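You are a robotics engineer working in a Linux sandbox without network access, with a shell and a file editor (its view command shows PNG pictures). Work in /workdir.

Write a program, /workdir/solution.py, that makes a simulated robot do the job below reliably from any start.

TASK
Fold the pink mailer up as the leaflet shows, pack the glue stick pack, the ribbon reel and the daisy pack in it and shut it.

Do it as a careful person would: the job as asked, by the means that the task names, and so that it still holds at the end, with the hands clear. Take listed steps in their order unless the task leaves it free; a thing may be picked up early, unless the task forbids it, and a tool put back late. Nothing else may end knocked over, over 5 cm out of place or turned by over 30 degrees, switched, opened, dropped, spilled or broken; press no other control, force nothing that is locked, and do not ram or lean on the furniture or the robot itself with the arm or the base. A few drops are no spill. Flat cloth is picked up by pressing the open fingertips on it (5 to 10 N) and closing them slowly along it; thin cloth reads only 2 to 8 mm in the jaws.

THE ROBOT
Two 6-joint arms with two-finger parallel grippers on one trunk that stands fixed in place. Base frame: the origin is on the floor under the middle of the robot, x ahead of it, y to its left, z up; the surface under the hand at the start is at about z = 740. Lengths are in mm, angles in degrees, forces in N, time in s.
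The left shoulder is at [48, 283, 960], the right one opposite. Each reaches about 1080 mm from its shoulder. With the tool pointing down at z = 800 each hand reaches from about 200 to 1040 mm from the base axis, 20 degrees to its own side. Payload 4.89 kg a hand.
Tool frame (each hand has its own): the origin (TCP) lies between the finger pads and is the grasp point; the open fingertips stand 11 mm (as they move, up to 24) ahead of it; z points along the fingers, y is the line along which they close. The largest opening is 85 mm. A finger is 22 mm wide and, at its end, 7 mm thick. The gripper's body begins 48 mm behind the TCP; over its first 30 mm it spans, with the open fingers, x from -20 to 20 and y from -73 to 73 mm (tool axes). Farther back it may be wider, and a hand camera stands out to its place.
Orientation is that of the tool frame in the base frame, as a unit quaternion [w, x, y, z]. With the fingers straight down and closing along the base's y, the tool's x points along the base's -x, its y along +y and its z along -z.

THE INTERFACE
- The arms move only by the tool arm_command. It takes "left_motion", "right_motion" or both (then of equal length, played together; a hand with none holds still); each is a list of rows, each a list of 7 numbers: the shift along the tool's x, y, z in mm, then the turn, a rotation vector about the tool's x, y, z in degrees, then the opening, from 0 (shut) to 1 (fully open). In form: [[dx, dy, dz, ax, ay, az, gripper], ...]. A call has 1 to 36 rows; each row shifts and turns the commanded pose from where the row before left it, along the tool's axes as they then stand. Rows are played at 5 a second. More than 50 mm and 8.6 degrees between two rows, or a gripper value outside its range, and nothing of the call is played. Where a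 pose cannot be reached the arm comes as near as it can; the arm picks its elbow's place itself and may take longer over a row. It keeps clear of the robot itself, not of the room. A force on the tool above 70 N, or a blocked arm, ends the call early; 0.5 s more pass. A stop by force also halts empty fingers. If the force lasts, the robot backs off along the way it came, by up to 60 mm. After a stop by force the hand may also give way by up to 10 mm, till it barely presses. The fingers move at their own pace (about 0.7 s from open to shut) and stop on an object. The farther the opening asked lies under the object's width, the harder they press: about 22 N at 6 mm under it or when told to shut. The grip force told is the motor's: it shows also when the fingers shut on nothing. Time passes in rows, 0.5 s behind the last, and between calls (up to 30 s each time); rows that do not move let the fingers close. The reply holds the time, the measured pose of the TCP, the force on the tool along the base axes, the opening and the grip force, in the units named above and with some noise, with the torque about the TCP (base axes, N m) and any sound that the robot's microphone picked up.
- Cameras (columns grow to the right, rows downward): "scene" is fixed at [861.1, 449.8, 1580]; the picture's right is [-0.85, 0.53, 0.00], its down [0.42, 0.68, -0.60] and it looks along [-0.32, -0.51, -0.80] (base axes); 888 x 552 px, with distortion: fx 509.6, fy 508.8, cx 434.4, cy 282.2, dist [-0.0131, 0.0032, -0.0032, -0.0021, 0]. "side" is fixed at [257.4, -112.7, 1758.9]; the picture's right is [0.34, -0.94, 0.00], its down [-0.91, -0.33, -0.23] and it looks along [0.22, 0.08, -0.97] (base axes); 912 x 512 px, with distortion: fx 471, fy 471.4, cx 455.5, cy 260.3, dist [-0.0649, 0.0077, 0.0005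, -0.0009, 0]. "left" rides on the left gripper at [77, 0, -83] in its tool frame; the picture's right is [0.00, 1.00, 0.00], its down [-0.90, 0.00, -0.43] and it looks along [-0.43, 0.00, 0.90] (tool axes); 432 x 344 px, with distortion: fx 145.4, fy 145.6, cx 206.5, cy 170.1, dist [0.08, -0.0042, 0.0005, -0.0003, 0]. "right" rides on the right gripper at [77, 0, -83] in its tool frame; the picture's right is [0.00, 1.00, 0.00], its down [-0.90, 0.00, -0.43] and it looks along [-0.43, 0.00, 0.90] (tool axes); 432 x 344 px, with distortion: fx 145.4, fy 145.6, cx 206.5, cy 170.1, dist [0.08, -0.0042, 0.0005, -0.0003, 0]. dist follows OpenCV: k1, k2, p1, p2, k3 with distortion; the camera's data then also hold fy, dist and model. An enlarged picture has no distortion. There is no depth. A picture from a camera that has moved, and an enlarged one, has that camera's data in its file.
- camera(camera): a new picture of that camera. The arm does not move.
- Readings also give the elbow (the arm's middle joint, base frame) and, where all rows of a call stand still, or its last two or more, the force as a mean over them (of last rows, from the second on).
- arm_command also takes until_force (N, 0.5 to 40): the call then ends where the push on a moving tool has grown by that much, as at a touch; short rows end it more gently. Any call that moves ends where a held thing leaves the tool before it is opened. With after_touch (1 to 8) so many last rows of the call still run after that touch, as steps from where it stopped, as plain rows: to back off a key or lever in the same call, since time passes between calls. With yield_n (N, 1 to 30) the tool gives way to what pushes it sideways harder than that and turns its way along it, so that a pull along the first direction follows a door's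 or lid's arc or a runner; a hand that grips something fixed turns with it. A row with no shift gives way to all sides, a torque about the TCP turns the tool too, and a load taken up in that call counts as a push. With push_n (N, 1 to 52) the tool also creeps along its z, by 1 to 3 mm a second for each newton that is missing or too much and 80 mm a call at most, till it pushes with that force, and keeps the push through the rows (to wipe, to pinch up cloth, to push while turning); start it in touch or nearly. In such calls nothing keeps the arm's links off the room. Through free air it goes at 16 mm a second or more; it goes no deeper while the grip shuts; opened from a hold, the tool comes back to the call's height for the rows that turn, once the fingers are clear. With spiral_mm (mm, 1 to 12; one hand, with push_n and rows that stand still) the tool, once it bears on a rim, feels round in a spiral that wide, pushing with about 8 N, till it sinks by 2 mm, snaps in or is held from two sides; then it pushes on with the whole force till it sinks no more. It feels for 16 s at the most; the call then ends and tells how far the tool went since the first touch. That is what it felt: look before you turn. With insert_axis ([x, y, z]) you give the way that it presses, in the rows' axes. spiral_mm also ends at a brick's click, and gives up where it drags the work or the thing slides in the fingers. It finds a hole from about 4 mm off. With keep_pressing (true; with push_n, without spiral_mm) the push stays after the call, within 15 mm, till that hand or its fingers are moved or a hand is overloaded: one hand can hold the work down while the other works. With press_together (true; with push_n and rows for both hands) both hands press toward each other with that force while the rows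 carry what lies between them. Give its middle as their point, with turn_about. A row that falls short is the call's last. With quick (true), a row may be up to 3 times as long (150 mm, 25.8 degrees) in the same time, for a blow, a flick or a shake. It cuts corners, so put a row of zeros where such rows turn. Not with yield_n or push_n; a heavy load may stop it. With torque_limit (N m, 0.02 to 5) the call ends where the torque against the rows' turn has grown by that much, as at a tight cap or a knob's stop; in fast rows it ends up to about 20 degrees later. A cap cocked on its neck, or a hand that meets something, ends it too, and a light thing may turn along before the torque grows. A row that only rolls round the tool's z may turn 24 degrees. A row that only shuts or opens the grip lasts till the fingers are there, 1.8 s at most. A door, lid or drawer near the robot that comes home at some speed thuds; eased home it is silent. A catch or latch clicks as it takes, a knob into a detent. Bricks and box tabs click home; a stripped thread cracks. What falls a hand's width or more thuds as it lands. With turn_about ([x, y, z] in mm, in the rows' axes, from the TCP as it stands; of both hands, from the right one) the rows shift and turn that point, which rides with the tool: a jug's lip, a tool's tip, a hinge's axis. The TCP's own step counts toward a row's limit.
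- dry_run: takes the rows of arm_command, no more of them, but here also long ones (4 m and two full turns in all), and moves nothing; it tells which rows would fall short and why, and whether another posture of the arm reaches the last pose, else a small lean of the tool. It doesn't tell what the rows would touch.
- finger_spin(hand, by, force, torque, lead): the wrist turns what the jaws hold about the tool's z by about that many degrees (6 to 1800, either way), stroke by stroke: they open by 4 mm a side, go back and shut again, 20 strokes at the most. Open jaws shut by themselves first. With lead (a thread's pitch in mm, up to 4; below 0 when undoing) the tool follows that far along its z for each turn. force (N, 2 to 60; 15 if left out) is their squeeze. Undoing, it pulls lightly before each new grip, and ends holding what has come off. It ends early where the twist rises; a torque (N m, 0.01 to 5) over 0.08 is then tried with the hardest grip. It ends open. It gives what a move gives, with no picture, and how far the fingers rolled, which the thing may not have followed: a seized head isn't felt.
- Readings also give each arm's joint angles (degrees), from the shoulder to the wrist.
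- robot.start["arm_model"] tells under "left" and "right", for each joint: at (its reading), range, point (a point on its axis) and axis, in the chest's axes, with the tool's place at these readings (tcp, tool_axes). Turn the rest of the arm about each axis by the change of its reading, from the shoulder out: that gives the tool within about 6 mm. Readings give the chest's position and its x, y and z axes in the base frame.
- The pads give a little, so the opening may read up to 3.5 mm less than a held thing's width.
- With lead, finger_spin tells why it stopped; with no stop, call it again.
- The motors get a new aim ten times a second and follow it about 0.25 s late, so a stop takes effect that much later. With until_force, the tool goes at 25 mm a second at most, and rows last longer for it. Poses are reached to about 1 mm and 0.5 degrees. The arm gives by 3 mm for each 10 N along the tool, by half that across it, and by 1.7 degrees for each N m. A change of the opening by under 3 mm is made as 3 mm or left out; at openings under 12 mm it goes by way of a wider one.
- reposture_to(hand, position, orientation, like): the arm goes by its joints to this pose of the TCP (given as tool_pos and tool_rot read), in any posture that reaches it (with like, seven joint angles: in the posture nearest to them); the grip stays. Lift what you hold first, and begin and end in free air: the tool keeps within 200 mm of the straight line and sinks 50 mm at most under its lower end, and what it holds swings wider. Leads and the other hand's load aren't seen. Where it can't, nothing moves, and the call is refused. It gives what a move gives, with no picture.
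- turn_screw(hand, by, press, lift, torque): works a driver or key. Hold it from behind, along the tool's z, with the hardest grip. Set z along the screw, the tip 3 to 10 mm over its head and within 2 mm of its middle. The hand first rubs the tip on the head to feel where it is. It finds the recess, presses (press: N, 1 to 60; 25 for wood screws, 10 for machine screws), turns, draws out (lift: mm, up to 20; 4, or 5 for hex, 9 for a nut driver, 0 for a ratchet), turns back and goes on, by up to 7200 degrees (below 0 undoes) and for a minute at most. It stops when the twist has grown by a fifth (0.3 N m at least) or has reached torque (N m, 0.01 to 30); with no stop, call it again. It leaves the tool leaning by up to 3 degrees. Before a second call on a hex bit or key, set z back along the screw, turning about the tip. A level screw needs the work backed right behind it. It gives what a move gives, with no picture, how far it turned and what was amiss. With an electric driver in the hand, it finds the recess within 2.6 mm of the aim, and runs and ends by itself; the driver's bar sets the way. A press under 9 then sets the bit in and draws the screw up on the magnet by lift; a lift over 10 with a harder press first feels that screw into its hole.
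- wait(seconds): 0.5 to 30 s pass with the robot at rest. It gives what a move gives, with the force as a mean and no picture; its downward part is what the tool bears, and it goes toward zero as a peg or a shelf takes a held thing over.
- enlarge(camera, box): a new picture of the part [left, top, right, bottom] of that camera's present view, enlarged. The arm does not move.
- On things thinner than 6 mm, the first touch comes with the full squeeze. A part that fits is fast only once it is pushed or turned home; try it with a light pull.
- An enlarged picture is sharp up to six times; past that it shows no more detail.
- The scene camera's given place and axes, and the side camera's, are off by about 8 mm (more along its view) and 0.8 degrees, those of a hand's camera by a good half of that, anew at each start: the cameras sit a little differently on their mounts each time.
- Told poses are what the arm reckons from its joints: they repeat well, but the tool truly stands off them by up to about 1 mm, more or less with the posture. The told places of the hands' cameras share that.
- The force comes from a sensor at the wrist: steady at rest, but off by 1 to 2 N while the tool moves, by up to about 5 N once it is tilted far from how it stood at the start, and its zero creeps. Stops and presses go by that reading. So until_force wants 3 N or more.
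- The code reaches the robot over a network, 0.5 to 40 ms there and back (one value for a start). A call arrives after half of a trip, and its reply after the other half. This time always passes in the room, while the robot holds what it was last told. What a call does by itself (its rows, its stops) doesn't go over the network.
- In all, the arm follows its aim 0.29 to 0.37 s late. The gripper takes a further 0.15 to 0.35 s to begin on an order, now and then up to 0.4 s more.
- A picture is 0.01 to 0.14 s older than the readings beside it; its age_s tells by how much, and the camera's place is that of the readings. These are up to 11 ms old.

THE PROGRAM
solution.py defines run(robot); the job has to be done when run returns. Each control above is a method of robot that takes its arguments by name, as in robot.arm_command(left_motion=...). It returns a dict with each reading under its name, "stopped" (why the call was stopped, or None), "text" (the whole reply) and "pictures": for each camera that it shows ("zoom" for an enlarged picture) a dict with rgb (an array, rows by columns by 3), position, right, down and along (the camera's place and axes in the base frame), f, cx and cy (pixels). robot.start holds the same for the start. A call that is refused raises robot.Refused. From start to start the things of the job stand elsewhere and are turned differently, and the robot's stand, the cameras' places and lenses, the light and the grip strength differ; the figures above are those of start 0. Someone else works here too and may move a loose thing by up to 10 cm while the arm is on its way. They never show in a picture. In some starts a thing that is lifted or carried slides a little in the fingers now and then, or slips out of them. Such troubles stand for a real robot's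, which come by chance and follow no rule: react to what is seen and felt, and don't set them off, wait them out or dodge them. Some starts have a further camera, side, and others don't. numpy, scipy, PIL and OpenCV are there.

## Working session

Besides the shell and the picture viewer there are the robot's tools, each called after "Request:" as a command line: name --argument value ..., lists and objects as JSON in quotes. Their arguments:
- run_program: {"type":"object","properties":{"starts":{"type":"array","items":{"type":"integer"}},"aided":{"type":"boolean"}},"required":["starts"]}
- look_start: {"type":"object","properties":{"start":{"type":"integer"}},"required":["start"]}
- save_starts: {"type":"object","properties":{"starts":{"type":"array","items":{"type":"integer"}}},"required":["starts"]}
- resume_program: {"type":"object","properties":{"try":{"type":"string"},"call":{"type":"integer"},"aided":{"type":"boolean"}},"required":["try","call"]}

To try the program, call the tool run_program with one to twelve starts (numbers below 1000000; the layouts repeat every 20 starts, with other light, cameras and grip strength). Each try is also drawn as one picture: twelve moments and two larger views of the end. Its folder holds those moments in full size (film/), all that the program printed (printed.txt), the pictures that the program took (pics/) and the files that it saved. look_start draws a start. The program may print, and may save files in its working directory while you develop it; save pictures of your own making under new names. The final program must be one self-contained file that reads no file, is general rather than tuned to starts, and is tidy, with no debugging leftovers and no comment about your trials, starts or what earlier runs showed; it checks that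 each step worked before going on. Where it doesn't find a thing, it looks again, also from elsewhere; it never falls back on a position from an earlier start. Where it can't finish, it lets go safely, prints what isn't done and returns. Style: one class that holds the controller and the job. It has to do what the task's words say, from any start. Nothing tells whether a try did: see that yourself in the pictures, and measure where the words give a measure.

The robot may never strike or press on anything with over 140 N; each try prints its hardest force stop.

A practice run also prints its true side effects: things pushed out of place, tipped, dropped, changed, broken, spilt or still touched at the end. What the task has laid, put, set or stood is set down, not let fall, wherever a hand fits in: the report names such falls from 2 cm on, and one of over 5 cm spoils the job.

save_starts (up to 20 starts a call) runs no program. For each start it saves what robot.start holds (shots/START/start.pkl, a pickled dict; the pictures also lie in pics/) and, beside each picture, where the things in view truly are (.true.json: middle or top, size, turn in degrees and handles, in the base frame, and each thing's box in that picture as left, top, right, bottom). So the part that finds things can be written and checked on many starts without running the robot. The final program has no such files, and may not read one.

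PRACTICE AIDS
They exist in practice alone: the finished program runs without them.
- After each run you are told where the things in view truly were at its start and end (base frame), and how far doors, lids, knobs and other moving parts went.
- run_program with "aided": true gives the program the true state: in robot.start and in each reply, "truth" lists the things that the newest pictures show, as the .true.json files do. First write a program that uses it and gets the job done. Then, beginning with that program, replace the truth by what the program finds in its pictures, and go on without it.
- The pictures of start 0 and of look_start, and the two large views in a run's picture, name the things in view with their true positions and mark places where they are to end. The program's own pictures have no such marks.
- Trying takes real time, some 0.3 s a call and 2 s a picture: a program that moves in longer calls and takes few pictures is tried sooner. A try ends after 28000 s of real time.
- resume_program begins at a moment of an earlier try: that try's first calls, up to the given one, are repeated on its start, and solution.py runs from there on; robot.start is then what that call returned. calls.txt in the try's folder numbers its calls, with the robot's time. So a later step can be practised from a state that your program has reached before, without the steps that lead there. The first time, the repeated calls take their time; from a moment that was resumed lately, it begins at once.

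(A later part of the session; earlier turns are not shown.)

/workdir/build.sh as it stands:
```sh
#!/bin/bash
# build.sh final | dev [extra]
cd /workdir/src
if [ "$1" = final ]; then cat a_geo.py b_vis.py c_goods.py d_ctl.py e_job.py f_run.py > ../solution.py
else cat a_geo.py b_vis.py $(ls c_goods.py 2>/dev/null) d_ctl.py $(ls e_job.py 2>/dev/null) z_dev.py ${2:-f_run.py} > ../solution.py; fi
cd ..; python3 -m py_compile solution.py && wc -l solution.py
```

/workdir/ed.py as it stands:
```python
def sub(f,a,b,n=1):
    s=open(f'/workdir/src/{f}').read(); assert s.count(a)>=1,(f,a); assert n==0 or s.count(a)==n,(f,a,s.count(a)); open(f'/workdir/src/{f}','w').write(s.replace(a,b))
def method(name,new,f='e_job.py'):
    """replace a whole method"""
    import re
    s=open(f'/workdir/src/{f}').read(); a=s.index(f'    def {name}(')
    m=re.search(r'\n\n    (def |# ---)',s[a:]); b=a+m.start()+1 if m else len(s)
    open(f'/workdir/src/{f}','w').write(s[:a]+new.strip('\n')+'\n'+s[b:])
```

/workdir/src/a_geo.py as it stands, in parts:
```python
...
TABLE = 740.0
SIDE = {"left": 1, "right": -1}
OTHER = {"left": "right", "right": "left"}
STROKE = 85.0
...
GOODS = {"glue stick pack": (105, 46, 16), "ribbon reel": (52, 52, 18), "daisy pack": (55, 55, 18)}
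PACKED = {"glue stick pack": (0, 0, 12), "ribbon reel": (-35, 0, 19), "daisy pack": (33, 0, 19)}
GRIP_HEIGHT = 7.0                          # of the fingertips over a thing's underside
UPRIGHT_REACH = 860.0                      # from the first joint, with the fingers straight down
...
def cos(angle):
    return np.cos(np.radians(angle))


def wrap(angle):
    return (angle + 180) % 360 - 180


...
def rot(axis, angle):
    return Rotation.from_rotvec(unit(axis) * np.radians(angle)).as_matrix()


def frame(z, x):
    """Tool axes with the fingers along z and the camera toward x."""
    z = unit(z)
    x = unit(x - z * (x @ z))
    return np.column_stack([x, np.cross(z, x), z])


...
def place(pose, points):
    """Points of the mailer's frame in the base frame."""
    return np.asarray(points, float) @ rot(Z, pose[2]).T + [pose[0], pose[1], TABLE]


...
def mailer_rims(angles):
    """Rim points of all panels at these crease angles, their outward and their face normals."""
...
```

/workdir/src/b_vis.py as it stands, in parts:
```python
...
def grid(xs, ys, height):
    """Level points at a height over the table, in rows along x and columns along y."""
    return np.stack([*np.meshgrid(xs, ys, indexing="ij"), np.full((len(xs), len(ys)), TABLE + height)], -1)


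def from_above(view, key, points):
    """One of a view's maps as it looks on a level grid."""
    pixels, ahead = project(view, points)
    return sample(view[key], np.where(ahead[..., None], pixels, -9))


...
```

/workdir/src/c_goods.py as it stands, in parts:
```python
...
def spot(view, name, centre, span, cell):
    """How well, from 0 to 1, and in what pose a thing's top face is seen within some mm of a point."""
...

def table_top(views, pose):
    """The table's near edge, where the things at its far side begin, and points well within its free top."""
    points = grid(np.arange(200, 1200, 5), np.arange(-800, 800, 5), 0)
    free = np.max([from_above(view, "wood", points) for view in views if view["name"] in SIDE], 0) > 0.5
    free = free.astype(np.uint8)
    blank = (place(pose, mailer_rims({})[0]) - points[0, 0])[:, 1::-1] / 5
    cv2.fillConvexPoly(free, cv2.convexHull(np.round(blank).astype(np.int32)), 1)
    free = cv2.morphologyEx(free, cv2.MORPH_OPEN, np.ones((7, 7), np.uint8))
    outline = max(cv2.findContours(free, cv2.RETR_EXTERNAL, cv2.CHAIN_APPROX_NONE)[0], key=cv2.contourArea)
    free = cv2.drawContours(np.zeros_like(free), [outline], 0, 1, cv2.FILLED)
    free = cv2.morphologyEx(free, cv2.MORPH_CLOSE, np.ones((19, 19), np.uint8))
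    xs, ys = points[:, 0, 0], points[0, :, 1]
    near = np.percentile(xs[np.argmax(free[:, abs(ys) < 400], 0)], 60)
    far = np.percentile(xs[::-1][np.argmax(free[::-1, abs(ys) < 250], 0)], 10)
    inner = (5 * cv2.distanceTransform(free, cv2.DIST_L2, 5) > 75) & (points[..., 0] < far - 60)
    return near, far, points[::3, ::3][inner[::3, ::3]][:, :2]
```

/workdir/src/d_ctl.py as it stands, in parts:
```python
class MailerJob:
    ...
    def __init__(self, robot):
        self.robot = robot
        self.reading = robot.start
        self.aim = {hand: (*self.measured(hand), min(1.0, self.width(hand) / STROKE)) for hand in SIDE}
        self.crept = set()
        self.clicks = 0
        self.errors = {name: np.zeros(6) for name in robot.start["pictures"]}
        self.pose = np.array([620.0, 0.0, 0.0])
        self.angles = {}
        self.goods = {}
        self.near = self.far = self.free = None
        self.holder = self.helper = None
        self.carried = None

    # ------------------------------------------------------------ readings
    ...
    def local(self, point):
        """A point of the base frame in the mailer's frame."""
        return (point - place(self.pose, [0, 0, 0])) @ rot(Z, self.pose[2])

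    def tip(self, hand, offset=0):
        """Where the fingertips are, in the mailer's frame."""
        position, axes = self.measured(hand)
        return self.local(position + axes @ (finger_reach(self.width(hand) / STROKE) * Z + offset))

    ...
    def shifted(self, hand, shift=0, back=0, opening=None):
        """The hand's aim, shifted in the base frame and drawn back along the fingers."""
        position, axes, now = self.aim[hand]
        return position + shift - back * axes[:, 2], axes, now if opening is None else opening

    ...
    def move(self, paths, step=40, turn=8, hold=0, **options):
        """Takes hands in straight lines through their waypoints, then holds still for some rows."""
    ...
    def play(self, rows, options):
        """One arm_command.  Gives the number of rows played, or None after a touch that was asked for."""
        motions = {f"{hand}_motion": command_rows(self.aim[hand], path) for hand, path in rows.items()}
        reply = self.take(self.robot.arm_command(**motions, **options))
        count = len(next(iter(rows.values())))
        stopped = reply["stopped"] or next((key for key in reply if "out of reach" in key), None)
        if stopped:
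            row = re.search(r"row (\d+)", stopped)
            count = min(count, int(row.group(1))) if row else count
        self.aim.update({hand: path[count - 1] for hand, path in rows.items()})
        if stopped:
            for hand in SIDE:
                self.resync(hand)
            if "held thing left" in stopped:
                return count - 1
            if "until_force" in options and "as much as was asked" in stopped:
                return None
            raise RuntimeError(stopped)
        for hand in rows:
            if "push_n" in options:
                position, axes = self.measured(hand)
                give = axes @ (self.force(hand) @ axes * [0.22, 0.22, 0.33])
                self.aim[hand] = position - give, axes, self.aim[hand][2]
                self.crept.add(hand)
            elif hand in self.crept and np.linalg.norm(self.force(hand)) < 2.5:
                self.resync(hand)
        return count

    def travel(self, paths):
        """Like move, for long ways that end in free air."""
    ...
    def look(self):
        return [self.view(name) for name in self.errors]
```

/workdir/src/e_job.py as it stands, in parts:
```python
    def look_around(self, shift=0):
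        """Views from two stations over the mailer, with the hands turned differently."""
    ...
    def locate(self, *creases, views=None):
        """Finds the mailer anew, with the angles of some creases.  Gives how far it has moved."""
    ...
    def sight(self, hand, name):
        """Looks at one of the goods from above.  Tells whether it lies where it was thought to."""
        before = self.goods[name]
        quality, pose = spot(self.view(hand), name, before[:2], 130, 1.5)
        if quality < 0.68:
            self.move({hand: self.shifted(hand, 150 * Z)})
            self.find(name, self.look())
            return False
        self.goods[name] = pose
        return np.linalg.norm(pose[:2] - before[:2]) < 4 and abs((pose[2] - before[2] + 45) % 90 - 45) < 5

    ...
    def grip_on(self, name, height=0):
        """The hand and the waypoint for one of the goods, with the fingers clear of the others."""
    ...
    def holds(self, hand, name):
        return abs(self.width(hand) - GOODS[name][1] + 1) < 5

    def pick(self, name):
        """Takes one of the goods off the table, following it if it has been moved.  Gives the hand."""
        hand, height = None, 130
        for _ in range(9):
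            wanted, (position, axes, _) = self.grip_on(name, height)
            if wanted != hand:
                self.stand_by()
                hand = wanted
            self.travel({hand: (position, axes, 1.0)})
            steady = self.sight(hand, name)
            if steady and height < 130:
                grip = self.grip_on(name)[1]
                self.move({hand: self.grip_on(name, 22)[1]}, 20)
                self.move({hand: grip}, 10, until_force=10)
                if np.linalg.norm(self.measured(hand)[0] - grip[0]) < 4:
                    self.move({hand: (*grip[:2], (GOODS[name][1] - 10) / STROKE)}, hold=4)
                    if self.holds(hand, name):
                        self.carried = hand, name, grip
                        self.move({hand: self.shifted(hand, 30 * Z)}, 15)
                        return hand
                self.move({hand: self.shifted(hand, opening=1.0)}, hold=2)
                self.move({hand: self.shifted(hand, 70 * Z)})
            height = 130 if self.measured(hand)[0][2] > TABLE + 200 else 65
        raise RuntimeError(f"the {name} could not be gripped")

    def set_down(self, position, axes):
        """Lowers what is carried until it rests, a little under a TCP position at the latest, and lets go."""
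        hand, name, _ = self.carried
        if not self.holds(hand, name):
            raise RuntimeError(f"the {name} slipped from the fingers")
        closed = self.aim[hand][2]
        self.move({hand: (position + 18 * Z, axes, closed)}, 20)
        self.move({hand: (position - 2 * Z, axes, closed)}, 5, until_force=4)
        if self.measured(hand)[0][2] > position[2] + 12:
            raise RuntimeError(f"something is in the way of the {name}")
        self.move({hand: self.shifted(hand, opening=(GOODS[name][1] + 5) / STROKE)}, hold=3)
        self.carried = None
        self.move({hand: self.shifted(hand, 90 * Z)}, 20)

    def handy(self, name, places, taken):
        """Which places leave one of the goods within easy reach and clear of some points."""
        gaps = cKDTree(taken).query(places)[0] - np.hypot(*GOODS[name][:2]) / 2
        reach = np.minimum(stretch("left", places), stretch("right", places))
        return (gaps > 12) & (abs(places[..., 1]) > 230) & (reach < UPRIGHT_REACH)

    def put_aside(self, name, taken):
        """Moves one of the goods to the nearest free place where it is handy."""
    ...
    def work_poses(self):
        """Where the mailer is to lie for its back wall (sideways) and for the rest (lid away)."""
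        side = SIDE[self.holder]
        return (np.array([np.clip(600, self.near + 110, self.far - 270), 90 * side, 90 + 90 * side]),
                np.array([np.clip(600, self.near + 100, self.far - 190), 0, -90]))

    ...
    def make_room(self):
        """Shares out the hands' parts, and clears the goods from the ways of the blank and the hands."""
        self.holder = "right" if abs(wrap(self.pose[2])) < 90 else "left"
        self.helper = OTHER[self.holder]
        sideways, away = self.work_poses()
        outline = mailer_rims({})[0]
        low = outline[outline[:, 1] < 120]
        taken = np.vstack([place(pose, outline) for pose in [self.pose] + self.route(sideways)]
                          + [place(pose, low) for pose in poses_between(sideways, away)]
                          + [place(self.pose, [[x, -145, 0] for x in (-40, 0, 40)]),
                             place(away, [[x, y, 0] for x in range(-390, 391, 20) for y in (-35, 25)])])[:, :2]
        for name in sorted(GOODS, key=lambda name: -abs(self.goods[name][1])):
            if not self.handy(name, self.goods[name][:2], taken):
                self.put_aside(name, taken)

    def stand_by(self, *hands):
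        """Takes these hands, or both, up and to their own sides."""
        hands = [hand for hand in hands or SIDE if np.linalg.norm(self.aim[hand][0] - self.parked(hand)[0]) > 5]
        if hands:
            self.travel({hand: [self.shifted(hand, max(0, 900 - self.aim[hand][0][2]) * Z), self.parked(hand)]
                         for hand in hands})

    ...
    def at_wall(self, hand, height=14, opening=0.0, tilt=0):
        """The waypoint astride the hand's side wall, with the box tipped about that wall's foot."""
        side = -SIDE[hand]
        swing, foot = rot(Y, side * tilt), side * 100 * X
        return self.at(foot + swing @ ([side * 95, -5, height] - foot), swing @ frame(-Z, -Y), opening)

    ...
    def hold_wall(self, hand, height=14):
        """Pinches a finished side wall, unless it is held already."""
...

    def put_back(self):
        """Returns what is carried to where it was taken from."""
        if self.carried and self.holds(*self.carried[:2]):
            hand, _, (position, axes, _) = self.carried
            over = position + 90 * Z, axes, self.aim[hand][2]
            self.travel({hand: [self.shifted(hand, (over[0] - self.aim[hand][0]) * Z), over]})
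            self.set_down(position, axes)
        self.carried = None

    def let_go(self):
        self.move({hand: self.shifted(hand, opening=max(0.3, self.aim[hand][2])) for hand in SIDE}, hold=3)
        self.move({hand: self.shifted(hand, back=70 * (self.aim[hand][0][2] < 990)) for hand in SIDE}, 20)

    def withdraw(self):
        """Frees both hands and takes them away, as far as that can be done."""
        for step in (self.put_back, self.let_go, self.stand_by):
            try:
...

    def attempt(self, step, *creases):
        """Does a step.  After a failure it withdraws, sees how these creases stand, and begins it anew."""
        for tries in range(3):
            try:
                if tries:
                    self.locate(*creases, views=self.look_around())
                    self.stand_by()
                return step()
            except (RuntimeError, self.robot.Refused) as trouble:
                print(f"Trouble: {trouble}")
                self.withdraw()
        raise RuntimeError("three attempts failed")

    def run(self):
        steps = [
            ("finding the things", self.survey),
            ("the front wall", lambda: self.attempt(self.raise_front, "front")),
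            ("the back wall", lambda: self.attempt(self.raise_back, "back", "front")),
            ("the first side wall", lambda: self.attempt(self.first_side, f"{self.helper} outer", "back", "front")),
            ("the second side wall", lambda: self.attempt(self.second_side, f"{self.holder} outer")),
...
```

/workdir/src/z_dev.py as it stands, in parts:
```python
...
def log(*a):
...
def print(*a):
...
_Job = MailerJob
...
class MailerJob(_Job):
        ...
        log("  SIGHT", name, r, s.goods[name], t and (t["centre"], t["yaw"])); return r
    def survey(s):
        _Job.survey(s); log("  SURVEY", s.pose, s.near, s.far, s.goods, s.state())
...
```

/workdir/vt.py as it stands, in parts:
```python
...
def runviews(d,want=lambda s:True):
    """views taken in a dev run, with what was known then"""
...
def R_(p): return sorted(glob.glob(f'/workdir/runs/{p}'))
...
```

```bash
cd /workdir; cp -r src src_049; python3 - <<'E'
exec(open('/workdir/ed.py').read())
sub('a_geo.py','''PACKED = {"glue stick pack": (0, 0, 12), "ribbon reel": (-35, 0, 19), "daisy pack": (33, 0, 19)}
''','''AREA_IN_BOX = {"glue stick pack": 1800, "ribbon reel": 1300, "daisy pack": 3100}    # the daisies' with the reel's
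GOOD_MATCH = 0.75
''')
sub('c_goods.py','''def table_top(views, pose):''','''def colour_in_box(view, pose, name):
    """Points of the mailer's frame, 2 mm apart, where the colour of one of the goods shows in the box."""
    glue = name == "glue stick pack"
    reach = 116 if glue else 86
    points = grid(np.arange(-reach, reach + 1, 2), np.arange(-50, 51, 2), 28 - TABLE)
    r, g, _ = np.moveaxis(np.log(from_above(view, "rgb", place(pose, points)) + 8), 2, 0)
    green = g - r - np.median(g - r)
    shown = green > 0.55 if glue else (green > 0.19) & (green < 0.55)
    return points[cv2.morphologyEx(np.uint8(shown), cv2.MORPH_OPEN, np.ones((7, 7), np.uint8)) > 0][:, :2]


def table_top(views, pose):''')
sub('d_ctl.py','''            if "held thing left" in stopped:
                return count - 1
''','''            if "held thing left" in stopped:
                if self.carried:
                    raise RuntimeError(f"the {self.carried[1]} slipped from the fingers")
                return count - 1
''')
sub('d_ctl.py','''        self.holder = self.helper = None
        self.carried = None
''','''        self.holder = self.helper = self.packer = None
        self.carried = None
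        self.reel = None
''')
method('find','''
    def spotted(self, name, views):
        """Whether one of the goods is seen lying flat on the table.  Notes its pose."""
        for view in views[::-1]:
            quality, pose = spot(view, name, (self.near + 280, 0), (320, 620), 3)
            if quality > GOOD_MATCH:
                self.goods[name] = pose
                return True
        return False

    def find(self, name, views=()):
        """Looks for one of the goods on the whole table, from further places if need be."""
        if not self.spotted(name, views) and not any(self.spotted(name, self.look_around(shift))
                                                     for shift in (0, 80, -40)):
            raise RuntimeError(f"the {name} was not found")
''')
sub('e_job.py','if quality < 0.68:','if quality < GOOD_MATCH:')
sub('e_job.py','''    def pick(self, name):''','''    def gap_to_make(self, name):
        """How far the standing box has to slide along its length to leave room for the hand at one of the goods."""
        x, y, _ = self.local([*self.goods[name][:2], TABLE])
        return (x - 240 * np.sign(x)) * ("back" in self.angles and abs(x) < 190 and abs(y) < 130)

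    def pick(self, name):''')
sub('e_job.py','''            wanted, (position, axes, _) = self.grip_on(name, height)
''','''            if self.gap_to_make(name):
                raise RuntimeError(f"the {name} lies too near the box")
            wanted, (position, axes, _) = self.grip_on(name, height)
''')
sub('e_job.py','''        hand, name, _ = self.carried
        if not self.holds(hand, name):
            raise RuntimeError(f"the {name} slipped from the fingers")
        closed = self.aim[hand][2]
''','''        hand, name = self.expect_load()
        closed = self.aim[hand][2]
''')
sub('e_job.py','''    def gap_to_make(''','''    def expect_load(self):
        hand, name, _ = self.carried
        if not self.holds(hand, name):
            raise RuntimeError(f"the {name} slipped from the fingers")
        return hand, name

    def gap_to_make(''')
method('pack','''
    def slide_box(self, hand, target):
        """Takes the finished box by the hand's side wall and slides it to a pose."""
        self.stand_by()
        self.hold_wall(hand, 44)
        self.pose = target
        self.move({hand: self.at_wall(hand, 44)}, 20, 5, 1)
        self.move({hand: self.at_wall(hand, 44, 0.3)}, hold=3)
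        self.move({hand: self.at_wall(hand, 110, 0.3)})
        self.stand_by()
        self.locate("lid")

    def slide_aside(self, shift):
        self.slide_box("right" if shift > 0 else "left", np.r_[place(self.pose, shift * X)[:2], self.pose[2]])

    def centre_box(self):
        target = self.work_poses()[1]
        if np.linalg.norm((target - self.pose)[:2]) > 35 or abs(wrap(target[2] - self.pose[2])) > 12:
            self.slide_box("left" if self.pose[1] > 0 else "right", target)

    def sweep_in(self, hand):
        """Brushes inward over the hand's side wall, so that what is propped on it comes to lie in the box."""
        side = -SIDE[hand]

        def at(x, z):
            return self.at([side * x, -8, z], frame(-Z, side * X))

        self.stand_by()
        self.travel({hand: at(155, 130)})
        self.move({hand: [at(155, 71), at(70, 71)]}, 10)
        self.move({hand: at(70, 44)}, 8, until_force=5)
        height = self.tip(hand)[2]
        self.move({hand: [at(25, height), at(25, 130)]}, 10)
        self.stand_by()
        self.locate("lid")

    def peek(self, name):
        """Looks into the box: whether one of the goods is in it, and whether it sticks out over a wall."""
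        self.travel({self.packer: self.at([0, -10, 190], frame(-Z, -Y), 1)})
        shown = colour_in_box(self.view(self.packer), self.pose, name)
        inside = abs(shown[:, 0]) < 92
        seen = 4 * inside.sum() > AREA_IN_BOX[name]
        if seen and name == "ribbon reel":
            self.reel = shown.mean(0)
        return seen, 4 * np.sum(~inside) > 400

    def retrieve(self, name):
        """Finds a thing that has slipped, laying it flat if it is propped on a wall.  Tells if it is in the box."""
        for tries in range(4):
            seen, propped = self.peek(name)
            if seen and not propped:
                return True
            if not seen and self.spotted(name, self.look_around((0, 80, -40, 0)[tries])):
                return False
            if seen or tries:
                self.sweep_in(self.packer)
            else:
                self.slide_aside(90 * SIDE[self.packer])
        raise RuntimeError(f"the {name} was not found")

    def place_in_box(self, name):
        """Where a thing's underside is to lie: the long pack's on the floor, the other two on that pack."""
        if name == "glue stick pack":
            return 0, 0, 12
        if name == "ribbon reel":
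            return -35, 0, 19
        x, y = self.reel
        return (x, y, 37) if abs(x) < 27 else (-33 * np.sign(x), 0, 19)

    def lay_in(self, name):
        """Carries one of the goods low over the table to the box, lifts it over the wall and sets it down."""
        self.stand_by()
        self.locate("lid")
        box = place(self.pose, mailer_rims(self.angles)[0])[:, :2]
        if self.gap_to_make(name):
            self.slide_aside(self.gap_to_make(name))
        elif not self.handy(name, self.goods[name][:2], box):
            self.put_aside(name, box)
        hand = self.pick(name)
        if self.aim[hand][1][2, 2] > -cos(4):
            self.set_down(*self.carried[2][:2])
            return self.lay_in(name)
        side, closed = -SIDE[hand], self.aim[hand][2]
        axes = frame(-Z, side * X if GOODS[name][0] > STROKE else -Y)

        def over(x, y, bottom):
            return (*self.at([x, y, bottom + GRIP_HEIGHT], axes, GOODS[name][1] / STROKE)[:2], closed)

        x, y, z = self.place_in_box(name)
        self.travel({hand: over(side * 220, -8, 30)})
        self.expect_load()
        self.move({hand: [over(side * 180, -8, 82), over(x, -8, 82), over(x, y, z + 31)]}, 49)
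        self.set_down(*over(x, y, z)[:2])
        del self.goods[name]
        self.move({hand: over(x, -20, 150)})

    def pack(self, name):
        """Brings one of the goods into the box and sees that it is there."""
        if name in self.goods or not self.retrieve(name):
            self.lay_in(name)
            if self.peek(name) != (True, False):
                raise RuntimeError(f"the {name} does not lie in the box")
        self.centre_box()
''')
sub('e_job.py','''                        self.carried = hand, name, grip
''','''                        self.carried, self.packer = (hand, name, grip), hand
''')
sub('e_job.py','''        self.helper = OTHER[self.holder]
''','''        self.helper = OTHER[self.holder]
        for name in GOODS.keys() - self.goods.keys():
            self.find(name)
''')
method('put_back','''
    def put_back(self):
        """Returns what is carried to where it was taken from.  Its place counts as unknown from now on."""
        if self.carried:
            hand, name, (position, axes, _) = self.carried
            del self.goods[name]
            try:
                if self.holds(hand, name):
                    over = position + 90 * Z, axes, self.aim[hand][2]
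                    self.travel({hand: [self.shifted(hand, (over[0] - self.aim[hand][0]) * Z), over]})
                    self.set_down(position, axes)
            finally:
                self.carried = None
''')
method('attempt','''
    def attempt(self, step, *creases):
        """Does a step.  After a failure it withdraws, sees how these creases stand, and begins it anew.

        A thing that slips from the fingers uses up less patience than another failure.
        """
        patience = 12
        while patience > 0:
            try:
                if patience < 12:
                    self.locate(*creases, views=self.look_around())
                    self.stand_by()
                return step()
            except (RuntimeError, self.robot.Refused) as trouble:
                print(f"Trouble: {trouble}")
                patience -= 1 if self.carried else 4
                self.withdraw()
        raise RuntimeError("too many attempts failed")
''')
sub('z_dev.py','''    def survey(s):''','''    def peek(s, name):
        global colour_in_box
        f = colour_in_box; got = []
        colour_in_box = lambda *a: (got.append(f(*a)), got[0])[1]
        try: r = _Job.peek(s, name)
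        finally: colour_in_box = f
        log("  PEEK", name, r, 4 * len(got[0]), got[0].mean(0) if len(got[0]) else "", s.goods_state()); return r
    def goods_state(s):
        return " ".join(f"{n[0]}{s.local(np.array(t['centre'], float)).round()}y{wrap(t['yaw'] - s.pose[2]):.0f}t{t.get('tilt')}" for n, t in s.th.items() if n in GOODS)
    def survey(s):''')
E
grep -n '"back"\]\|"back":' src/e_job.py | head -20; ./build.sh dev
```

```text
448:        if self.angles["back"] < 30:
460:            self.angles["back"] = 42
463:            if self.angles["back"] < 25:
486:        self.angles.update({"back": 89, "left back ear": -30, "right back ear": -30})
488:        if self.angles["back"] < 82:
1508 solution.py
```

```bash
cd /workdir; python3 - <<'E'
exec(open('/workdir/ed.py').read())
sub('e_job.py','self.at([0, -10, 190], frame(-Z, -Y), 1)','self.at([0, -10, 190], frame(-Z, -Y))')
sub('e_job.py','''return (x, y, 37) if abs(x) < 27 else (-33 * np.sign(x), 0, 19)''','''return (x, y, 37) if abs(x) < 26 else (-np.sign(x) * np.clip(68 - abs(x), 33, 38), 0, 19)''')
sub('e_job.py','''the other two on that pack."""''','''the reel's on that pack, and the
        daisies' beside the reel, or on it if it has come to lie in the middle."""''')
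sub('e_job.py','''        if not self.spotted(name, views) and not any(self.spotted(name, self.look_around(shift))
                                                     for shift in (0, 80, -40)):
            raise RuntimeError(f"the {name} was not found")
''','''        self.goods.pop(name, None)
        if not (self.spotted(name, views) or any(self.spotted(name, self.look_around(x)) for x in (0, 80, -40))):
            raise RuntimeError(f"the {name} was not found")
''')
sub('d_ctl.py','''        self.holder = self.helper = self.packer = None
''','''        self.holder, self.helper, self.packer = "left", "right", "right"
''')
E
cat > expslip.txt <<'E'
plan = PLAN
plain = j.move
def move(paths, step=40, turn=8, hold=0, **options):
    if j.carried and step == 49 and turn == 8 and plan and plan[0][0] == j.carried[1][0]:
        hand, name, _ = j.carried; x0 = plan.pop(0)[1]
        if x0 is not None:
            side, closed, wide = -SIDE[hand], j.aim[hand][2], (GOODS[name][1] + 12) / STROKE
            p, axes, _ = paths[hand][0]; d = rot(Z, j.pose[2]) @ X * side
            def at(x, o): return p + d * (x - 180), axes, o
            plain({hand: at(x0 + 135, closed)}); c = j.carried; j.carried = None
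            plain({hand: [at(x0 + 45 * k, closed if k > 0 else wide) for k in (2, 1, 0, -1)]}, 49, hold=3)
            plain({hand: j.shifted(hand, opening=closed)}, hold=3); j.carried = c
            print("DROP", x0, j.goods_state()); raise RuntimeError("emulated slip")
    return plain(paths, step, turn, hold, **options)
j.move = move
for name in GOODS: j.attempt(lambda: j.pack(name), "lid")
j.stand_by(); j.look(); print("PACKED", j.goods_state())
E
python3 mkres.py 049_start220 179 "$(sed 's/PLAN/[("g",125),("g",70),("r",132),("r",10),("d",115)]/' expslip.txt)"
```

```text
1533 solution.py
```

Request:
resume_program --try "049_start220" --call 179 --aided true

```text
start 220: the program crashed; ended at 729 s after 252 calls; force stops 0; side effects: kit ribbon was dropped, not set down; glue stick pack was let fall 3 cm into its place; ribbon reel was let fall 6 cm into its place; picture: runs/052_start220/film.png
truly, at the start (base frame, mm): pink mailer middle [522.0, 48.0, 741.0], turned -111.0 degrees; glue stick pack middle [681.0, 317.0, 748.0], turned -34.0 degrees; pink mailer inside top [526.0, 47.0, 743.0], turned -111.0 degrees; ribbon reel middle [593.0, -387.0, 749.0], turned 111.0 degrees; daisy pack middle [443.0, -308.0, 749.0], turned 139.0 degrees; pink mailer left wall top middle [582.0, 202.0, 741.0], turned to 0.0 degrees (shut 90.0, open 0.0); pink mailer left outer wall middle [569.0, 169.0, 741.0], turned to -0.0 degrees (shut 90.0, open 0.0); pink mailer left inner wall middle [594.0, 234.0, 741.0], turned to 0.0 degrees (shut 90.0, open 0.0); pink mailer left front ear middle [485.0, 191.0, 741.0], turned to -0.0 degrees (shut 90.0, open 0.0); pink mailer left back ear middle [646.0, 129.0, 741.0], turned to 0.0 degrees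 (shut 90.0, open 0.0); pink mailer front wall middle [440.0, 80.0, 741.0], turned to 0.0 degrees (shut 90.0, open 0.0); pink mailer back wall middle [604.0, 16.0, 741.0], turned to -0.0 degrees (shut 90.0, open 0.0); pink mailer left lid wing middle [725.0, 88.0, 741.0], turned to 0.0 degrees (shut 90.0, open 0.0); pink mailer right lid wing middle [645.0, -118.0, 741.0], turned to 0.0 degrees (shut 90.0, open 0.0); pink mailer lid middle [685.0, -15.0, 741.0], turned to -0.0 degrees (shut 90.0, open 0.0); pink mailer right back ear middle [559.0, -95.0, 741.0], turned to 0.0 degrees (shut 90.0, open 0.0)
truly, at the end (base frame, mm): pink mailer middle [599.0, -426.0, 741.0], turned -91.0 degrees; glue stick pack middle [590.0, -389.0, 751.0], turned -91.0 degrees; pink mailer inside top [603.0, -426.0, 743.0], turned -91.0 degrees; ribbon reel middle [586.0, -470.0, 752.0], turned -115.0 degrees; daisy pack middle [598.0, -393.0, 768.0], turned 88.0 degrees; pink mailer front wall middle [543.0, -425.0, 773.0], turned to 89.6 degrees (shut 90.0, open 0.0); pink mailer tuck flap middle [685.0, -428.0, 929.0], turned to 54.9 degrees (shut 90.0, open 0.0); pink mailer left wall top middle [601.0, -331.0, 804.0], turned to 91.7 degrees (shut 90.0, open 0.0); pink mailer lid middle [678.0, -428.0, 855.0], turned to -23.1 degrees (shut 90.0, open 0.0); pink mailer left inner wall middle [601.0, -335.0, 773.0], turned to 87.7 degrees (shut 90.0, open 0.0); pink mailer left outer wall middle [601.0, -328.0, 773.0], turned to 89.6 degrees (shut 90.0, open 0.0); pink mailer left lid wing middle [682.0, -318.0, 855.0], turned to -4.4 degrees (shut 90.0, open 0.0); pink mailer right wall top middle [597.0, -521.0, 805.0], turned to 85.7 degrees (shut 90.0, open 0.0); pink mailer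 right inner wall middle [598.0, -518.0, 774.0], turned to 93.6 degrees (shut 90.0, open 0.0); pink mailer right outer wall middle [597.0, -525.0, 773.0], turned to 89.6 degrees (shut 90.0, open 0.0); pink mailer back wall middle [656.0, -427.0, 773.0], turned to 89.6 degrees (shut 90.0, open 0.0)
truly, parts that move: pink mailer left wall top turns from 90 (shut) to 0 (open) degrees: 0 at the start, 0 to 91.8 on the way, 91.7 at the end; pink mailer left outer wall turns from 90 (shut) to 0 (open) degrees: -0 at the start, -0 to 89.6 on the way, 89.6 at the end; pink mailer left inner wall turns from 90 (shut) to 0 (open) degrees: 0 at the start, 0 to 87.7 on the way, 87.7 at the end; pink mailer left front ear turns from 90 (shut) to 0 (open) degrees: -0 at the start, -0 to 89.5 on the way, 89.5 at the end; pink mailer left back ear turns from 90 (shut) to 0 (open) degrees: 0 at the start, 0 to 0 on the way, 0 at the end; pink mailer front wall turns from 90 (shut) to 0 (open) degrees: 0 at the start, 0 to 89.6 on the way, 89.6 at the end; pink mailer back wall turns from 90 (shut) to 0 (open) degrees: -0 at the start, -0 to 89.6 on the way, 89.6 at the end; pink mailer left lid wing turns from 90 (shut) to 0 (open) degrees: 0 at the start, -4.4 to 0 on the way, -4.4 at the end
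DROP 125 g[-140.   -6.   41.]y0t42 r[452.  -0.   9.]y-158t0 d[ 306. -147.    9.]y-131t0
Trouble: emulated slip
DROP 70 g[-52.  -7.  43.]y1t39 r[343.   2.   9.]y-157t0 d[ 199. -146.    9.]y-130t0
Trouble: emulated slip
DROP 132 g[-37.  -8.  11.]y1t0 r[ 42. -10.  12.]y-23t180 d[ 308. -156.    9.]y-130t0
Trouble: emulated slip
Trouble: the daisy pack does not lie in the box
Trouble: the daisy pack lies too near the box
Trouble: the daisy pack lies too near the box
Traceback (most recent call last):
  File "solution.py", line 1532, in run
    for name in GOODS: j.attempt(lambda: j.pack(name), "lid")
                       ~~~~~~~~~^^^^^^^^^^^^^^^^^^^^^^^^^^^^^
  File "solution.py", line 1401, in attempt
    raise RuntimeError("too many attempts failed")
RuntimeError: too many attempts failed
```

```bash
cd /workdir; grep -E "PEEK|PRINT|SIGHT|sweep|slide_box:|LOC.*FAIL|\*" runs/052_start220/log.txt | grep -v "as much as was asked" | awk '!/slide_box/ || /LOC/' | cut -c1-190
```

```text
  SIGHT glue stick pack True [724.  338.  146.2] ([723.0, 340.0, 748.0], -33.0)
  SIGHT glue stick pack True [723.5 337.5 146.2] ([723.0, 340.0, 748.0], -33.0)
PRINT DROP 125 g[-140.   -6.   41.]y0t42 r[452.  -0.   9.]y-158t0 d[ 306. -147.    9.]y-131t0
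PRINT Trouble: emulated slip
  PEEK glue stick pack (np.False_, np.False_) 0  g[-140.   -7.   41.]y0t42 r[452.  -3.   9.]y-158t0 d[ 305. -149.    9.]y-131t0
  LOC slide_box:808 moved 1.9 pose [ 592.5 -111.9  -90.9] agree 996 0.99 {'lid': -17}  box -1,3,1,1d 1s
  SIGHT glue stick pack False [588.5 130.   90. ] ([588.0, 132.0, 748.0], -90.0)
  SIGHT glue stick pack True [588.  129.5  90. ] ([588.0, 132.0, 748.0], -90.0)
PRINT DROP 70 g[-52.  -7.  43.]y1t39 r[343.   2.   9.]y-157t0 d[ 199. -146.    9.]y-130t0
PRINT Trouble: emulated slip
  PEEK glue stick pack (np.True_, np.True_) 5292 [-59.    0.2] g[-52.  -8.  43.]y1t39 r[343.  -1.   9.]y-157t0 d[ 198. -149.    9.]y-130t0
[88] sweep_in:826 |l -155,-9,130 box -1,1,1,1d
[89] sweep_in:827 |l -71,-8,71 box 0,1,1,1d
[90] sweep_in:828 |l -71,-7,44 box 0,1,1,1d
[91] sweep_in:830 |l -27,-8,130 box 0,1,1,1d
  LOC sweep_in:832 moved 2.2 pose [ 592.6 -112.8  -90.9] agree 1003 0.99 {'lid': -18}  box -1,2,1,1d 1s
  PEEK glue stick pack (np.True_, np.False_) 3528 [-26.1 -11.5] g[-36.  -6.  11.]y1t0 r[342.   2.   9.]y-157t0 d[ 197. -147.    9.]y-130t0
  LOC slide_box:808 moved 4.3 pose [602.3  -1.9 -90.7] agree 1012 0.99 {'lid': -17}  box -2,3,1,1d 1s
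  SIGHT ribbon reel False [ 590.  -452.5    0. ] ([589.0, -455.0, 749.0], 112.0)
  SIGHT ribbon reel True [ 591.  -451.5    0. ] ([589.0, -455.0, 749.0], 112.0)
PRINT DROP 132 g[-37.  -8.  11.]y1t0 r[ 42. -10.  12.]y-23t180 d[ 308. -156.    9.]y-130t0
PRINT Trouble: emulated slip
  PEEK ribbon reel (np.True_, np.False_) 1992 [ 38.5 -13.1] g[-36.  -9.  11.]y1t0 r[ 43. -11.  12.]y-23t180 d[ 308. -157.    9.]y-130t0
  SIGHT daisy pack True [ 442.5 -307.    48. ] ([443.0, -308.0, 749.0], 139.0)
  SIGHT daisy pack True [ 442. -306.   48.] ([443.0, -308.0, 749.0], 139.0)
  PEEK daisy pack (np.False_, np.False_) 1652 [-44.3  -2.4] g[-37.  -8.  11.]y1t0 r[ 42. -10.  12.]y-23t180 d[-33.   0.  28.]y180t0
PRINT Trouble: the daisy pack does not lie in the box
  PEEK daisy pack (np.False_, np.False_) 2164 [-44.7  -4.4] g[-36.  -9.  11.]y1t0 r[ 43. -11.  12.]y-23t180 d[-32.  -1.  28.]y180t0
  LOC slide_box:808 moved 3.5 pose [ 600.4 -204.6  -91.3] agree 1022 0.99 {'lid': -17}  box 2,3,1,1d 1s
  SIGHT daisy pack False [ 607. -186.    0.] ([602.0, -176.0, 768.0], 89.0)
PRINT Trouble: the daisy pack lies too near the box
  LOC slide_box:808 moved 4.0 pose [ 595.9 -423.1  -92.2] agree 849 1.00 {'lid': -18}  box 3,3,1,1d 1s
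  SIGHT daisy pack False [ 592. -411.    0.] ([598.0, -393.0, 768.0], 88.0)
PRINT Trouble: the daisy pack lies too near the box
```

```bash
cd /workdir; cat > t4.py <<'E'
exec(open('/workdir/vt.py').read())
ims=[]
for d in sum([R_(a) for a in sys.argv[1:]],[]):
    for v in runviews(d,lambda s:s['where'].startswith('peek')):
        pose=v['shot']['pose']
        xs=np.arange(-125,125,1.); ys=np.arange(-70,90,1.)
        P=place(pose,np.stack([*np.meshgrid(xs,ys[::-1]),np.full((len(ys),len(xs)),28.)],-1))
        rgb=from_above(v,'rgb',P); im=rgb[...,::-1].astype('u1').copy(); q=np.log(rgb[...,1]+8)-np.log(rgb[...,0]+8)
        m=cv2.applyColorMap(np.uint8(np.clip((q+.7)*255/1.0,0,255)),cv2.COLORMAP_TURBO)
        ims.append(np.vstack([im,m]))
ims+=[np.zeros_like(ims[0])]*(-len(ims)%4)
cv2.imwrite('tmp.png',np.vstack([np.hstack(ims[i:i+4]) for i in range(0,len(ims),4)]))
E
timeout 100 python3 t4.py '052*'
```

```text
(no output)
```

View /workdir/tmp.png

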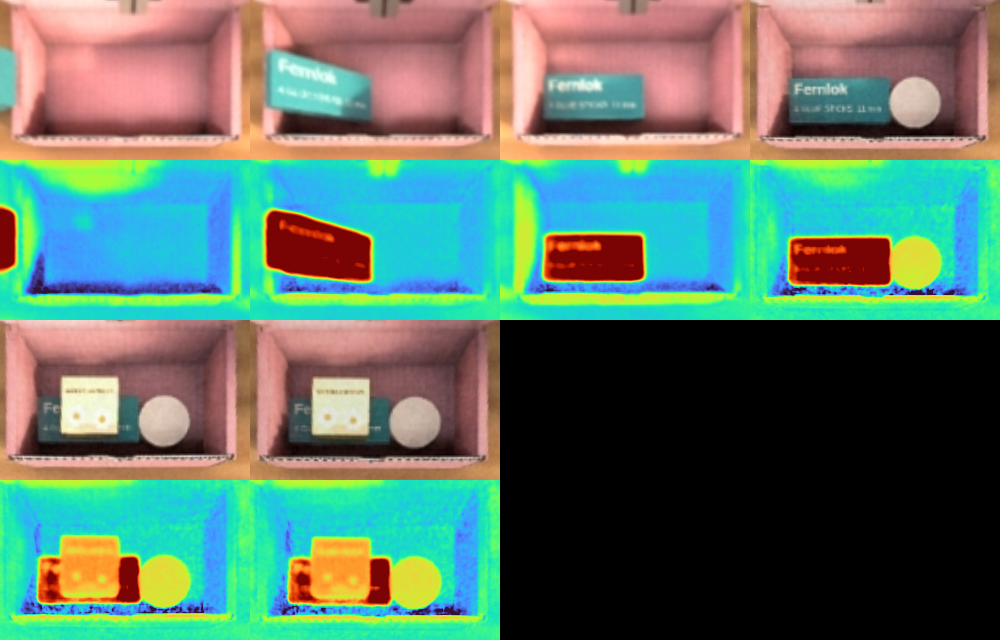

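```bash
cd /workdir; python3 - <<'E'
exec(open('/workdir/ed.py').read())
sub('c_goods.py','''    green = g - r - np.median(g - r)
    shown = green > 0.55 if glue else (green > 0.19) & (green < 0.55)
    return points[cv2.morphologyEx(np.uint8(shown), cv2.MORPH_OPEN, np.ones((7, 7), np.uint8)) > 0][:, :2]
''','''    green = g - r - np.percentile(g - r, 30)
    shown = green > 0.58 if glue else (green > 0.19) & (green < 0.58)
    return points[cv2.medianBlur(np.uint8(shown), 11) > 0][:, :2]
''')
method('gap_to_make','''
    def near_box(self, point, margin):
        """Whether a point of the table lies within a margin of the box, once that stands."""
        x, y, _ = self.local([*point[:2], TABLE])
        return "back" in self.angles and abs(x) < 101 + margin and abs(y) < 58 + margin
''')
sub('e_job.py','''            if self.gap_to_make(name):
                raise''','''            if self.near_box(self.goods[name], 85):
                raise''')
sub('e_job.py','''        if self.gap_to_make(name):
            self.slide_aside(self.gap_to_make(name))
''','''        if self.near_box(self.goods[name], 90):
            x = self.local([*self.goods[name][:2], TABLE])[0]
            self.slide_aside(x - 240 * np.sign(x))
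''')
sub('e_job.py','if quality > GOOD_MATCH:','if quality > GOOD_MATCH and not self.near_box(pose, 0):')
method('slide_aside','''
    def slide_aside(self, shift):
        x, y, _ = place(self.pose, shift * X)
        self.slide_box("right" if shift > 0 else "left", np.array([x, np.clip(y, -170, 170), self.pose[2]]))
''')
sub('e_job.py','''            seen, propped = self.peek(name)
            if seen and not propped:
                return True
            if not seen and self.spotted(name, self.look_around((0, 80, -40, 0)[tries])):
                return False
''','''            if self.spotted(name, self.look_around((0, 0, 80, -40)[tries])):
                return False
            self.stand_by()
            seen, propped = self.peek(name)
            if seen and not propped:
                return True
''')
E
cat > t6.py <<'E'
exec(open('/workdir/vt.py').read())
for d in sum([R_(a) for a in sys.argv[1:]],[]):
    for v in runviews(d,lambda s:s['where'].startswith('peek')):
        pose=v['shot']['pose']; T=v['shot']['truth']; o=d[-3:]+' '+v['name'][0]
        for n in list(GOODS)[:2]:
            p=colour_in_box(v,pose,n); o+=f" {n[0]} {4*len(p)} {p.mean(0).round() if len(p) else ''} out {4*np.sum(abs(p[:,0])>=92)}"
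        print(o,'|',[n[0] for n in GOODS if np.linalg.norm(T[n]['centre'][:2]-pose[:2])<90])
E
timeout 100 python3 t6.py '052*'
```

```text
220 l g 260 [-114.   10.] out 260 r 844 [  4. -48.] out 0 | []
220 l g 5316 [-60.   1.] out 920 r 804 [-19. -48.] out 0 | ['g']
220 l g 3768 [-28. -10.] out 0 r 1380 [ -3. -45.] out 0 | ['g']
220 r g 3976 [-33. -13.] out 0 r 3164 [ 19. -23.] out 0 | ['g', 'r']
220 r g 748 [ -3. -12.] out 0 r 6896 [-18.  -6.] out 0 | ['g', 'r', 'd']
220 r g 712 [ -2. -13.] out 0 r 7560 [-17. -10.] out 0 | ['g', 'r', 'd']
```

```bash
cd /workdir; python3 - <<'E'
exec(open('/workdir/ed.py').read())
sub('c_goods.py','np.arange(-50, 51, 2), 28 - TABLE)','np.arange(-42, 51, 2), 28 - TABLE)')
sub('e_job.py','self.at([0, -10, 190], frame(-Z, -Y))','self.at([0, 10, 190], frame(-Z, -Y))')
E
timeout 100 python3 t6.py '052*'
python3 mkres.py 049_start220 179 "$(sed 's/PLAN/[("g",None),("r",150),("r",10),("d",160),("d",125),("d",105)]/' expslip.txt; echo 'j.attempt(j.shut, "lid", "flap", "left wing", "right wing"); print("SHUT", j.goods_state())')"
```

```text
220 l g 260 [-114.   10.] out 260 r 0  out 0 | []
220 l g 5332 [-59.   1.] out 920 r 0  out 0 | ['g']
220 l g 3820 [-29. -10.] out 0 r 48 [-71.   8.] out 0 | ['g']
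220 r g 3976 [-33. -13.] out 0 r 2220 [ 28. -13.] out 0 | ['g', 'r']
220 r g 748 [ -3. -12.] out 0 r 6736 [-19.  -5.] out 0 | ['g', 'r', 'd']
220 r g 720 [ -3. -13.] out 0 r 6764 [-18.  -6.] out 0 | ['g', 'r', 'd']
1537 solution.py
```

Request:
resume_program --try "049_start220" --call 179 --aided true

```text
start 220: the program crashed; ended at 817 s after 347 calls; force stops 0; side effects: kit ribbon was dropped, not set down; kit daisies was dropped, not set down; ribbon reel was let fall 6 cm into its place; daisy pack was let fall 8 cm into its place; picture: runs/053_start220/film.png
truly, at the start (base frame, mm): pink mailer middle [522.0, 48.0, 741.0], turned -111.0 degrees; glue stick pack middle [681.0, 317.0, 748.0], turned -34.0 degrees; pink mailer inside top [526.0, 47.0, 743.0], turned -111.0 degrees; ribbon reel middle [593.0, -387.0, 749.0], turned 111.0 degrees; daisy pack middle [443.0, -308.0, 749.0], turned 139.0 degrees; pink mailer left wall top middle [582.0, 202.0, 741.0], turned to 0.0 degrees (shut 90.0, open 0.0); pink mailer left outer wall middle [569.0, 169.0, 741.0], turned to -0.0 degrees (shut 90.0, open 0.0); pink mailer left inner wall middle [594.0, 234.0, 741.0], turned to 0.0 degrees (shut 90.0, open 0.0); pink mailer left front ear middle [485.0, 191.0, 741.0], turned to -0.0 degrees (shut 90.0, open 0.0); pink mailer left back ear middle [646.0, 129.0, 741.0], turned to 0.0 degrees (shut 90.0, open 0.0); pink mailer front wall middle [440.0, 80.0, 741.0], turned to 0.0 degrees (shut 90.0, open 0.0); pink mailer back wall middle [604.0, 16.0, 741.0], turned to -0.0 degrees (shut 90.0, open 0.0); pink mailer left lid wing middle [725.0, 88.0, 741.0], turned to 0.0 degrees (shut 90.0, open 0.0); pink mailer right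 lid wing middle [645.0, -118.0, 741.0], turned to 0.0 degrees (shut 90.0, open 0.0); pink mailer lid middle [685.0, -15.0, 741.0], turned to -0.0 degrees (shut 90.0, open 0.0); pink mailer right back ear middle [559.0, -95.0, 741.0], turned to 0.0 degrees (shut 90.0, open 0.0)
truly, at the end (base frame, mm): pink mailer middle [604.0, 170.0, 741.0], turned -91.0 degrees; glue stick pack middle [603.0, 169.0, 751.0], turned -91.0 degrees; pink mailer inside top [608.0, 169.0, 743.0], turned -91.0 degrees; ribbon reel middle [594.0, 150.0, 768.0], turned 80.0 degrees; daisy pack middle [604.0, 34.0, 749.0], turned 96.0 degrees; pink mailer left wall top middle [607.0, 265.0, 805.0], turned to 85.7 degrees (shut 90.0, open 0.0); pink mailer left lid wing middle [688.0, 278.0, 855.0], turned to -4.4 degrees (shut 90.0, open 0.0); pink mailer left outer wall middle [607.0, 268.0, 773.0], turned to 89.6 degrees (shut 90.0, open 0.0); pink mailer left inner wall middle [606.0, 261.0, 774.0], turned to 93.6 degrees (shut 90.0, open 0.0); pink mailer front wall middle [547.0, 171.0, 773.0], turned to 89.4 degrees (shut 90.0, open 0.0); pink mailer tuck flap middle [690.0, 168.0, 929.0], turned to 54.9 degrees (shut 90.0, open 0.0); pink mailer lid middle [683.0, 168.0, 855.0], turned to -22.8 degrees (shut 90.0, open 0.0); pink mailer back wall middle [661.0, 168.0, 773.0], turned to 89.3 degrees (shut 90.0, open 0.0); pink mailer right wall top middle [602.0, 74.0, 805.0], turned to 86.9 degrees (shut 90.0, open 0.0); pink mailer right inner wall middle [602.0, 78.0, 774.0], turned to 92.4 degrees (shut 90.0, open 0.0); pink mailer right outer wall middle [602.0, 71.0, 773.0], turned to 89.6 degrees (shut 90.0, open 0.0)
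truly, parts that move: pink mailer left wall top turns from 90 (shut) to 0 (open) degrees: 0 at the start, 0 to 91.8 on the way, 85.7 at the end; pink mailer left outer wall turns from 90 (shut) to 0 (open) degrees: -0 at the start, -0 to 89.7 on the way, 89.6 at the end; pink mailer left inner wall turns from 90 (shut) to 0 (open) degrees: 0 at the start, 0 to 94.3 on the way, 93.6 at the end; pink mailer left front ear turns from 90 (shut) to 0 (open) degrees: -0 at the start, -0 to 89.5 on the way, 89.5 at the end; pink mailer left back ear turns from 90 (shut) to 0 (open) degrees: 0 at the start, 0 to 89.5 on the way, 89.5 at the end; pink mailer front wall turns from 90 (shut) to 0 (open) degrees: 0 at the start, 0 to 89.5 on the way, 89.4 at the end; pink mailer back wall turns from 90 (shut) to 0 (open) degrees: -0 at the start, -0 to 89.6 on the way, 89.3 at the end; pink mailer left lid wing turns from 90 (shut) to 0 (open) degrees: 0 at the start, -4.4 to 0 on the way, -4.4 at the end
DROP 150 g[-2.  1. 11.]y-0t0 r[131. -12.   9.]y-153t0 d[ 307. -144.    9.]y-130t0
Trouble: emulated slip
DROP 10 g[-3.  1. 11.]y0t0 r[18. -9. 28.]y171t0 d[ 413. -139.    9.]y-130t0
Trouble: emulated slip
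DROP 160 g[-2.  1. 11.]y-0t0 r[19. -8. 28.]y172t0 d[164.  -9.   9.]y179t0
Trouble: emulated slip
DROP 125 g[-3.  1. 11.]y-0t0 r[18. -8. 28.]y172t0 d[137.  -6.   9.]y179t0
Trouble: emulated slip
DROP 105 g[-4. -0. 11.]y-0t0 r[16. -9. 28.]y172t0 d[132.   6.   9.]y-173t0
Trouble: emulated slip
Trouble: the daisy pack lies too near the box
Trouble: the daisy pack lies too near the box
Trouble: the daisy pack lies too near the box
Traceback (most recent call last):
  File "solution.py", line 1535, in run
    for name in GOODS: j.attempt(lambda: j.pack(name), "lid")
                       ~~~~~~~~~^^^^^^^^^^^^^^^^^^^^^^^^^^^^^
  File "solution.py", line 1404, in attempt
    raise RuntimeError("too many attempts failed")
RuntimeError: too many attempts failed
```

```bash
cd /workdir; python3 - <<'E'
exec(open('/workdir/ed.py').read())
method('slide_box','''
    def slide_box(self, aside=0):
        """Slides the finished box by a side wall to its place, or some mm left of it, unless it stands there."""
        target = self.work_poses()[1] + aside * Y
        if np.linalg.norm((target - self.pose)[:2]) > 35 or abs(wrap(target[2] - self.pose[2])) > 12:
            hand = "left" if aside + self.pose[1] > 0 else "right"
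            self.stand_by()
            self.hold_wall(hand, 44)
            self.pose = target
            self.move({hand: self.at_wall(hand, 44)}, 20, 5, 1)
            self.move({hand: self.at_wall(hand, 44, 0.3)}, hold=3)
            self.move({hand: self.at_wall(hand, 110, 0.3)})
            self.stand_by()
            self.locate("lid")
''')
s=open('src/e_job.py').read(); a=s.index('    def slide_aside'); b=s.index('    def sweep_in'); open('src/e_job.py','w').write(s[:a]+s[b:])
sub('e_job.py','self.slide_aside(90 * SIDE[self.packer])','self.slide_box(-110 * SIDE[self.packer])')
sub('e_job.py','''        box = place(self.pose, mailer_rims(self.angles)[0])[:, :2]
        if self.near_box(self.goods[name], 90):
            x = self.local([*self.goods[name][:2], TABLE])[0]
            self.slide_aside(x - 240 * np.sign(x))
        elif not self.handy(name, self.goods[name][:2], box):
            self.put_aside(name, box)
''','''        if self.near_box(self.goods[name], 90):
            self.slide_box(-110 * np.sign(self.goods[name][1]))
        box = place(self.pose, mailer_rims(self.angles)[0])[:, :2]
        if not self.handy(name, self.goods[name][:2], box):
            self.put_aside(name, box)
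        self.slide_box()
''')
sub('e_job.py','''        self.centre_box()
''','''        self.slide_box()
''')
E
python3 mkres.py 049_start220 179 "$(sed 's/PLAN/[("g",100),("g",45),("r",112),("r",25),("d",135),("d",98),("d",80)]/' expslip.txt; echo 'j.attempt(j.shut, "lid", "flap", "left wing", "right wing"); print("SHUT", j.goods_state())')"
```

```text
1531 solution.py
```

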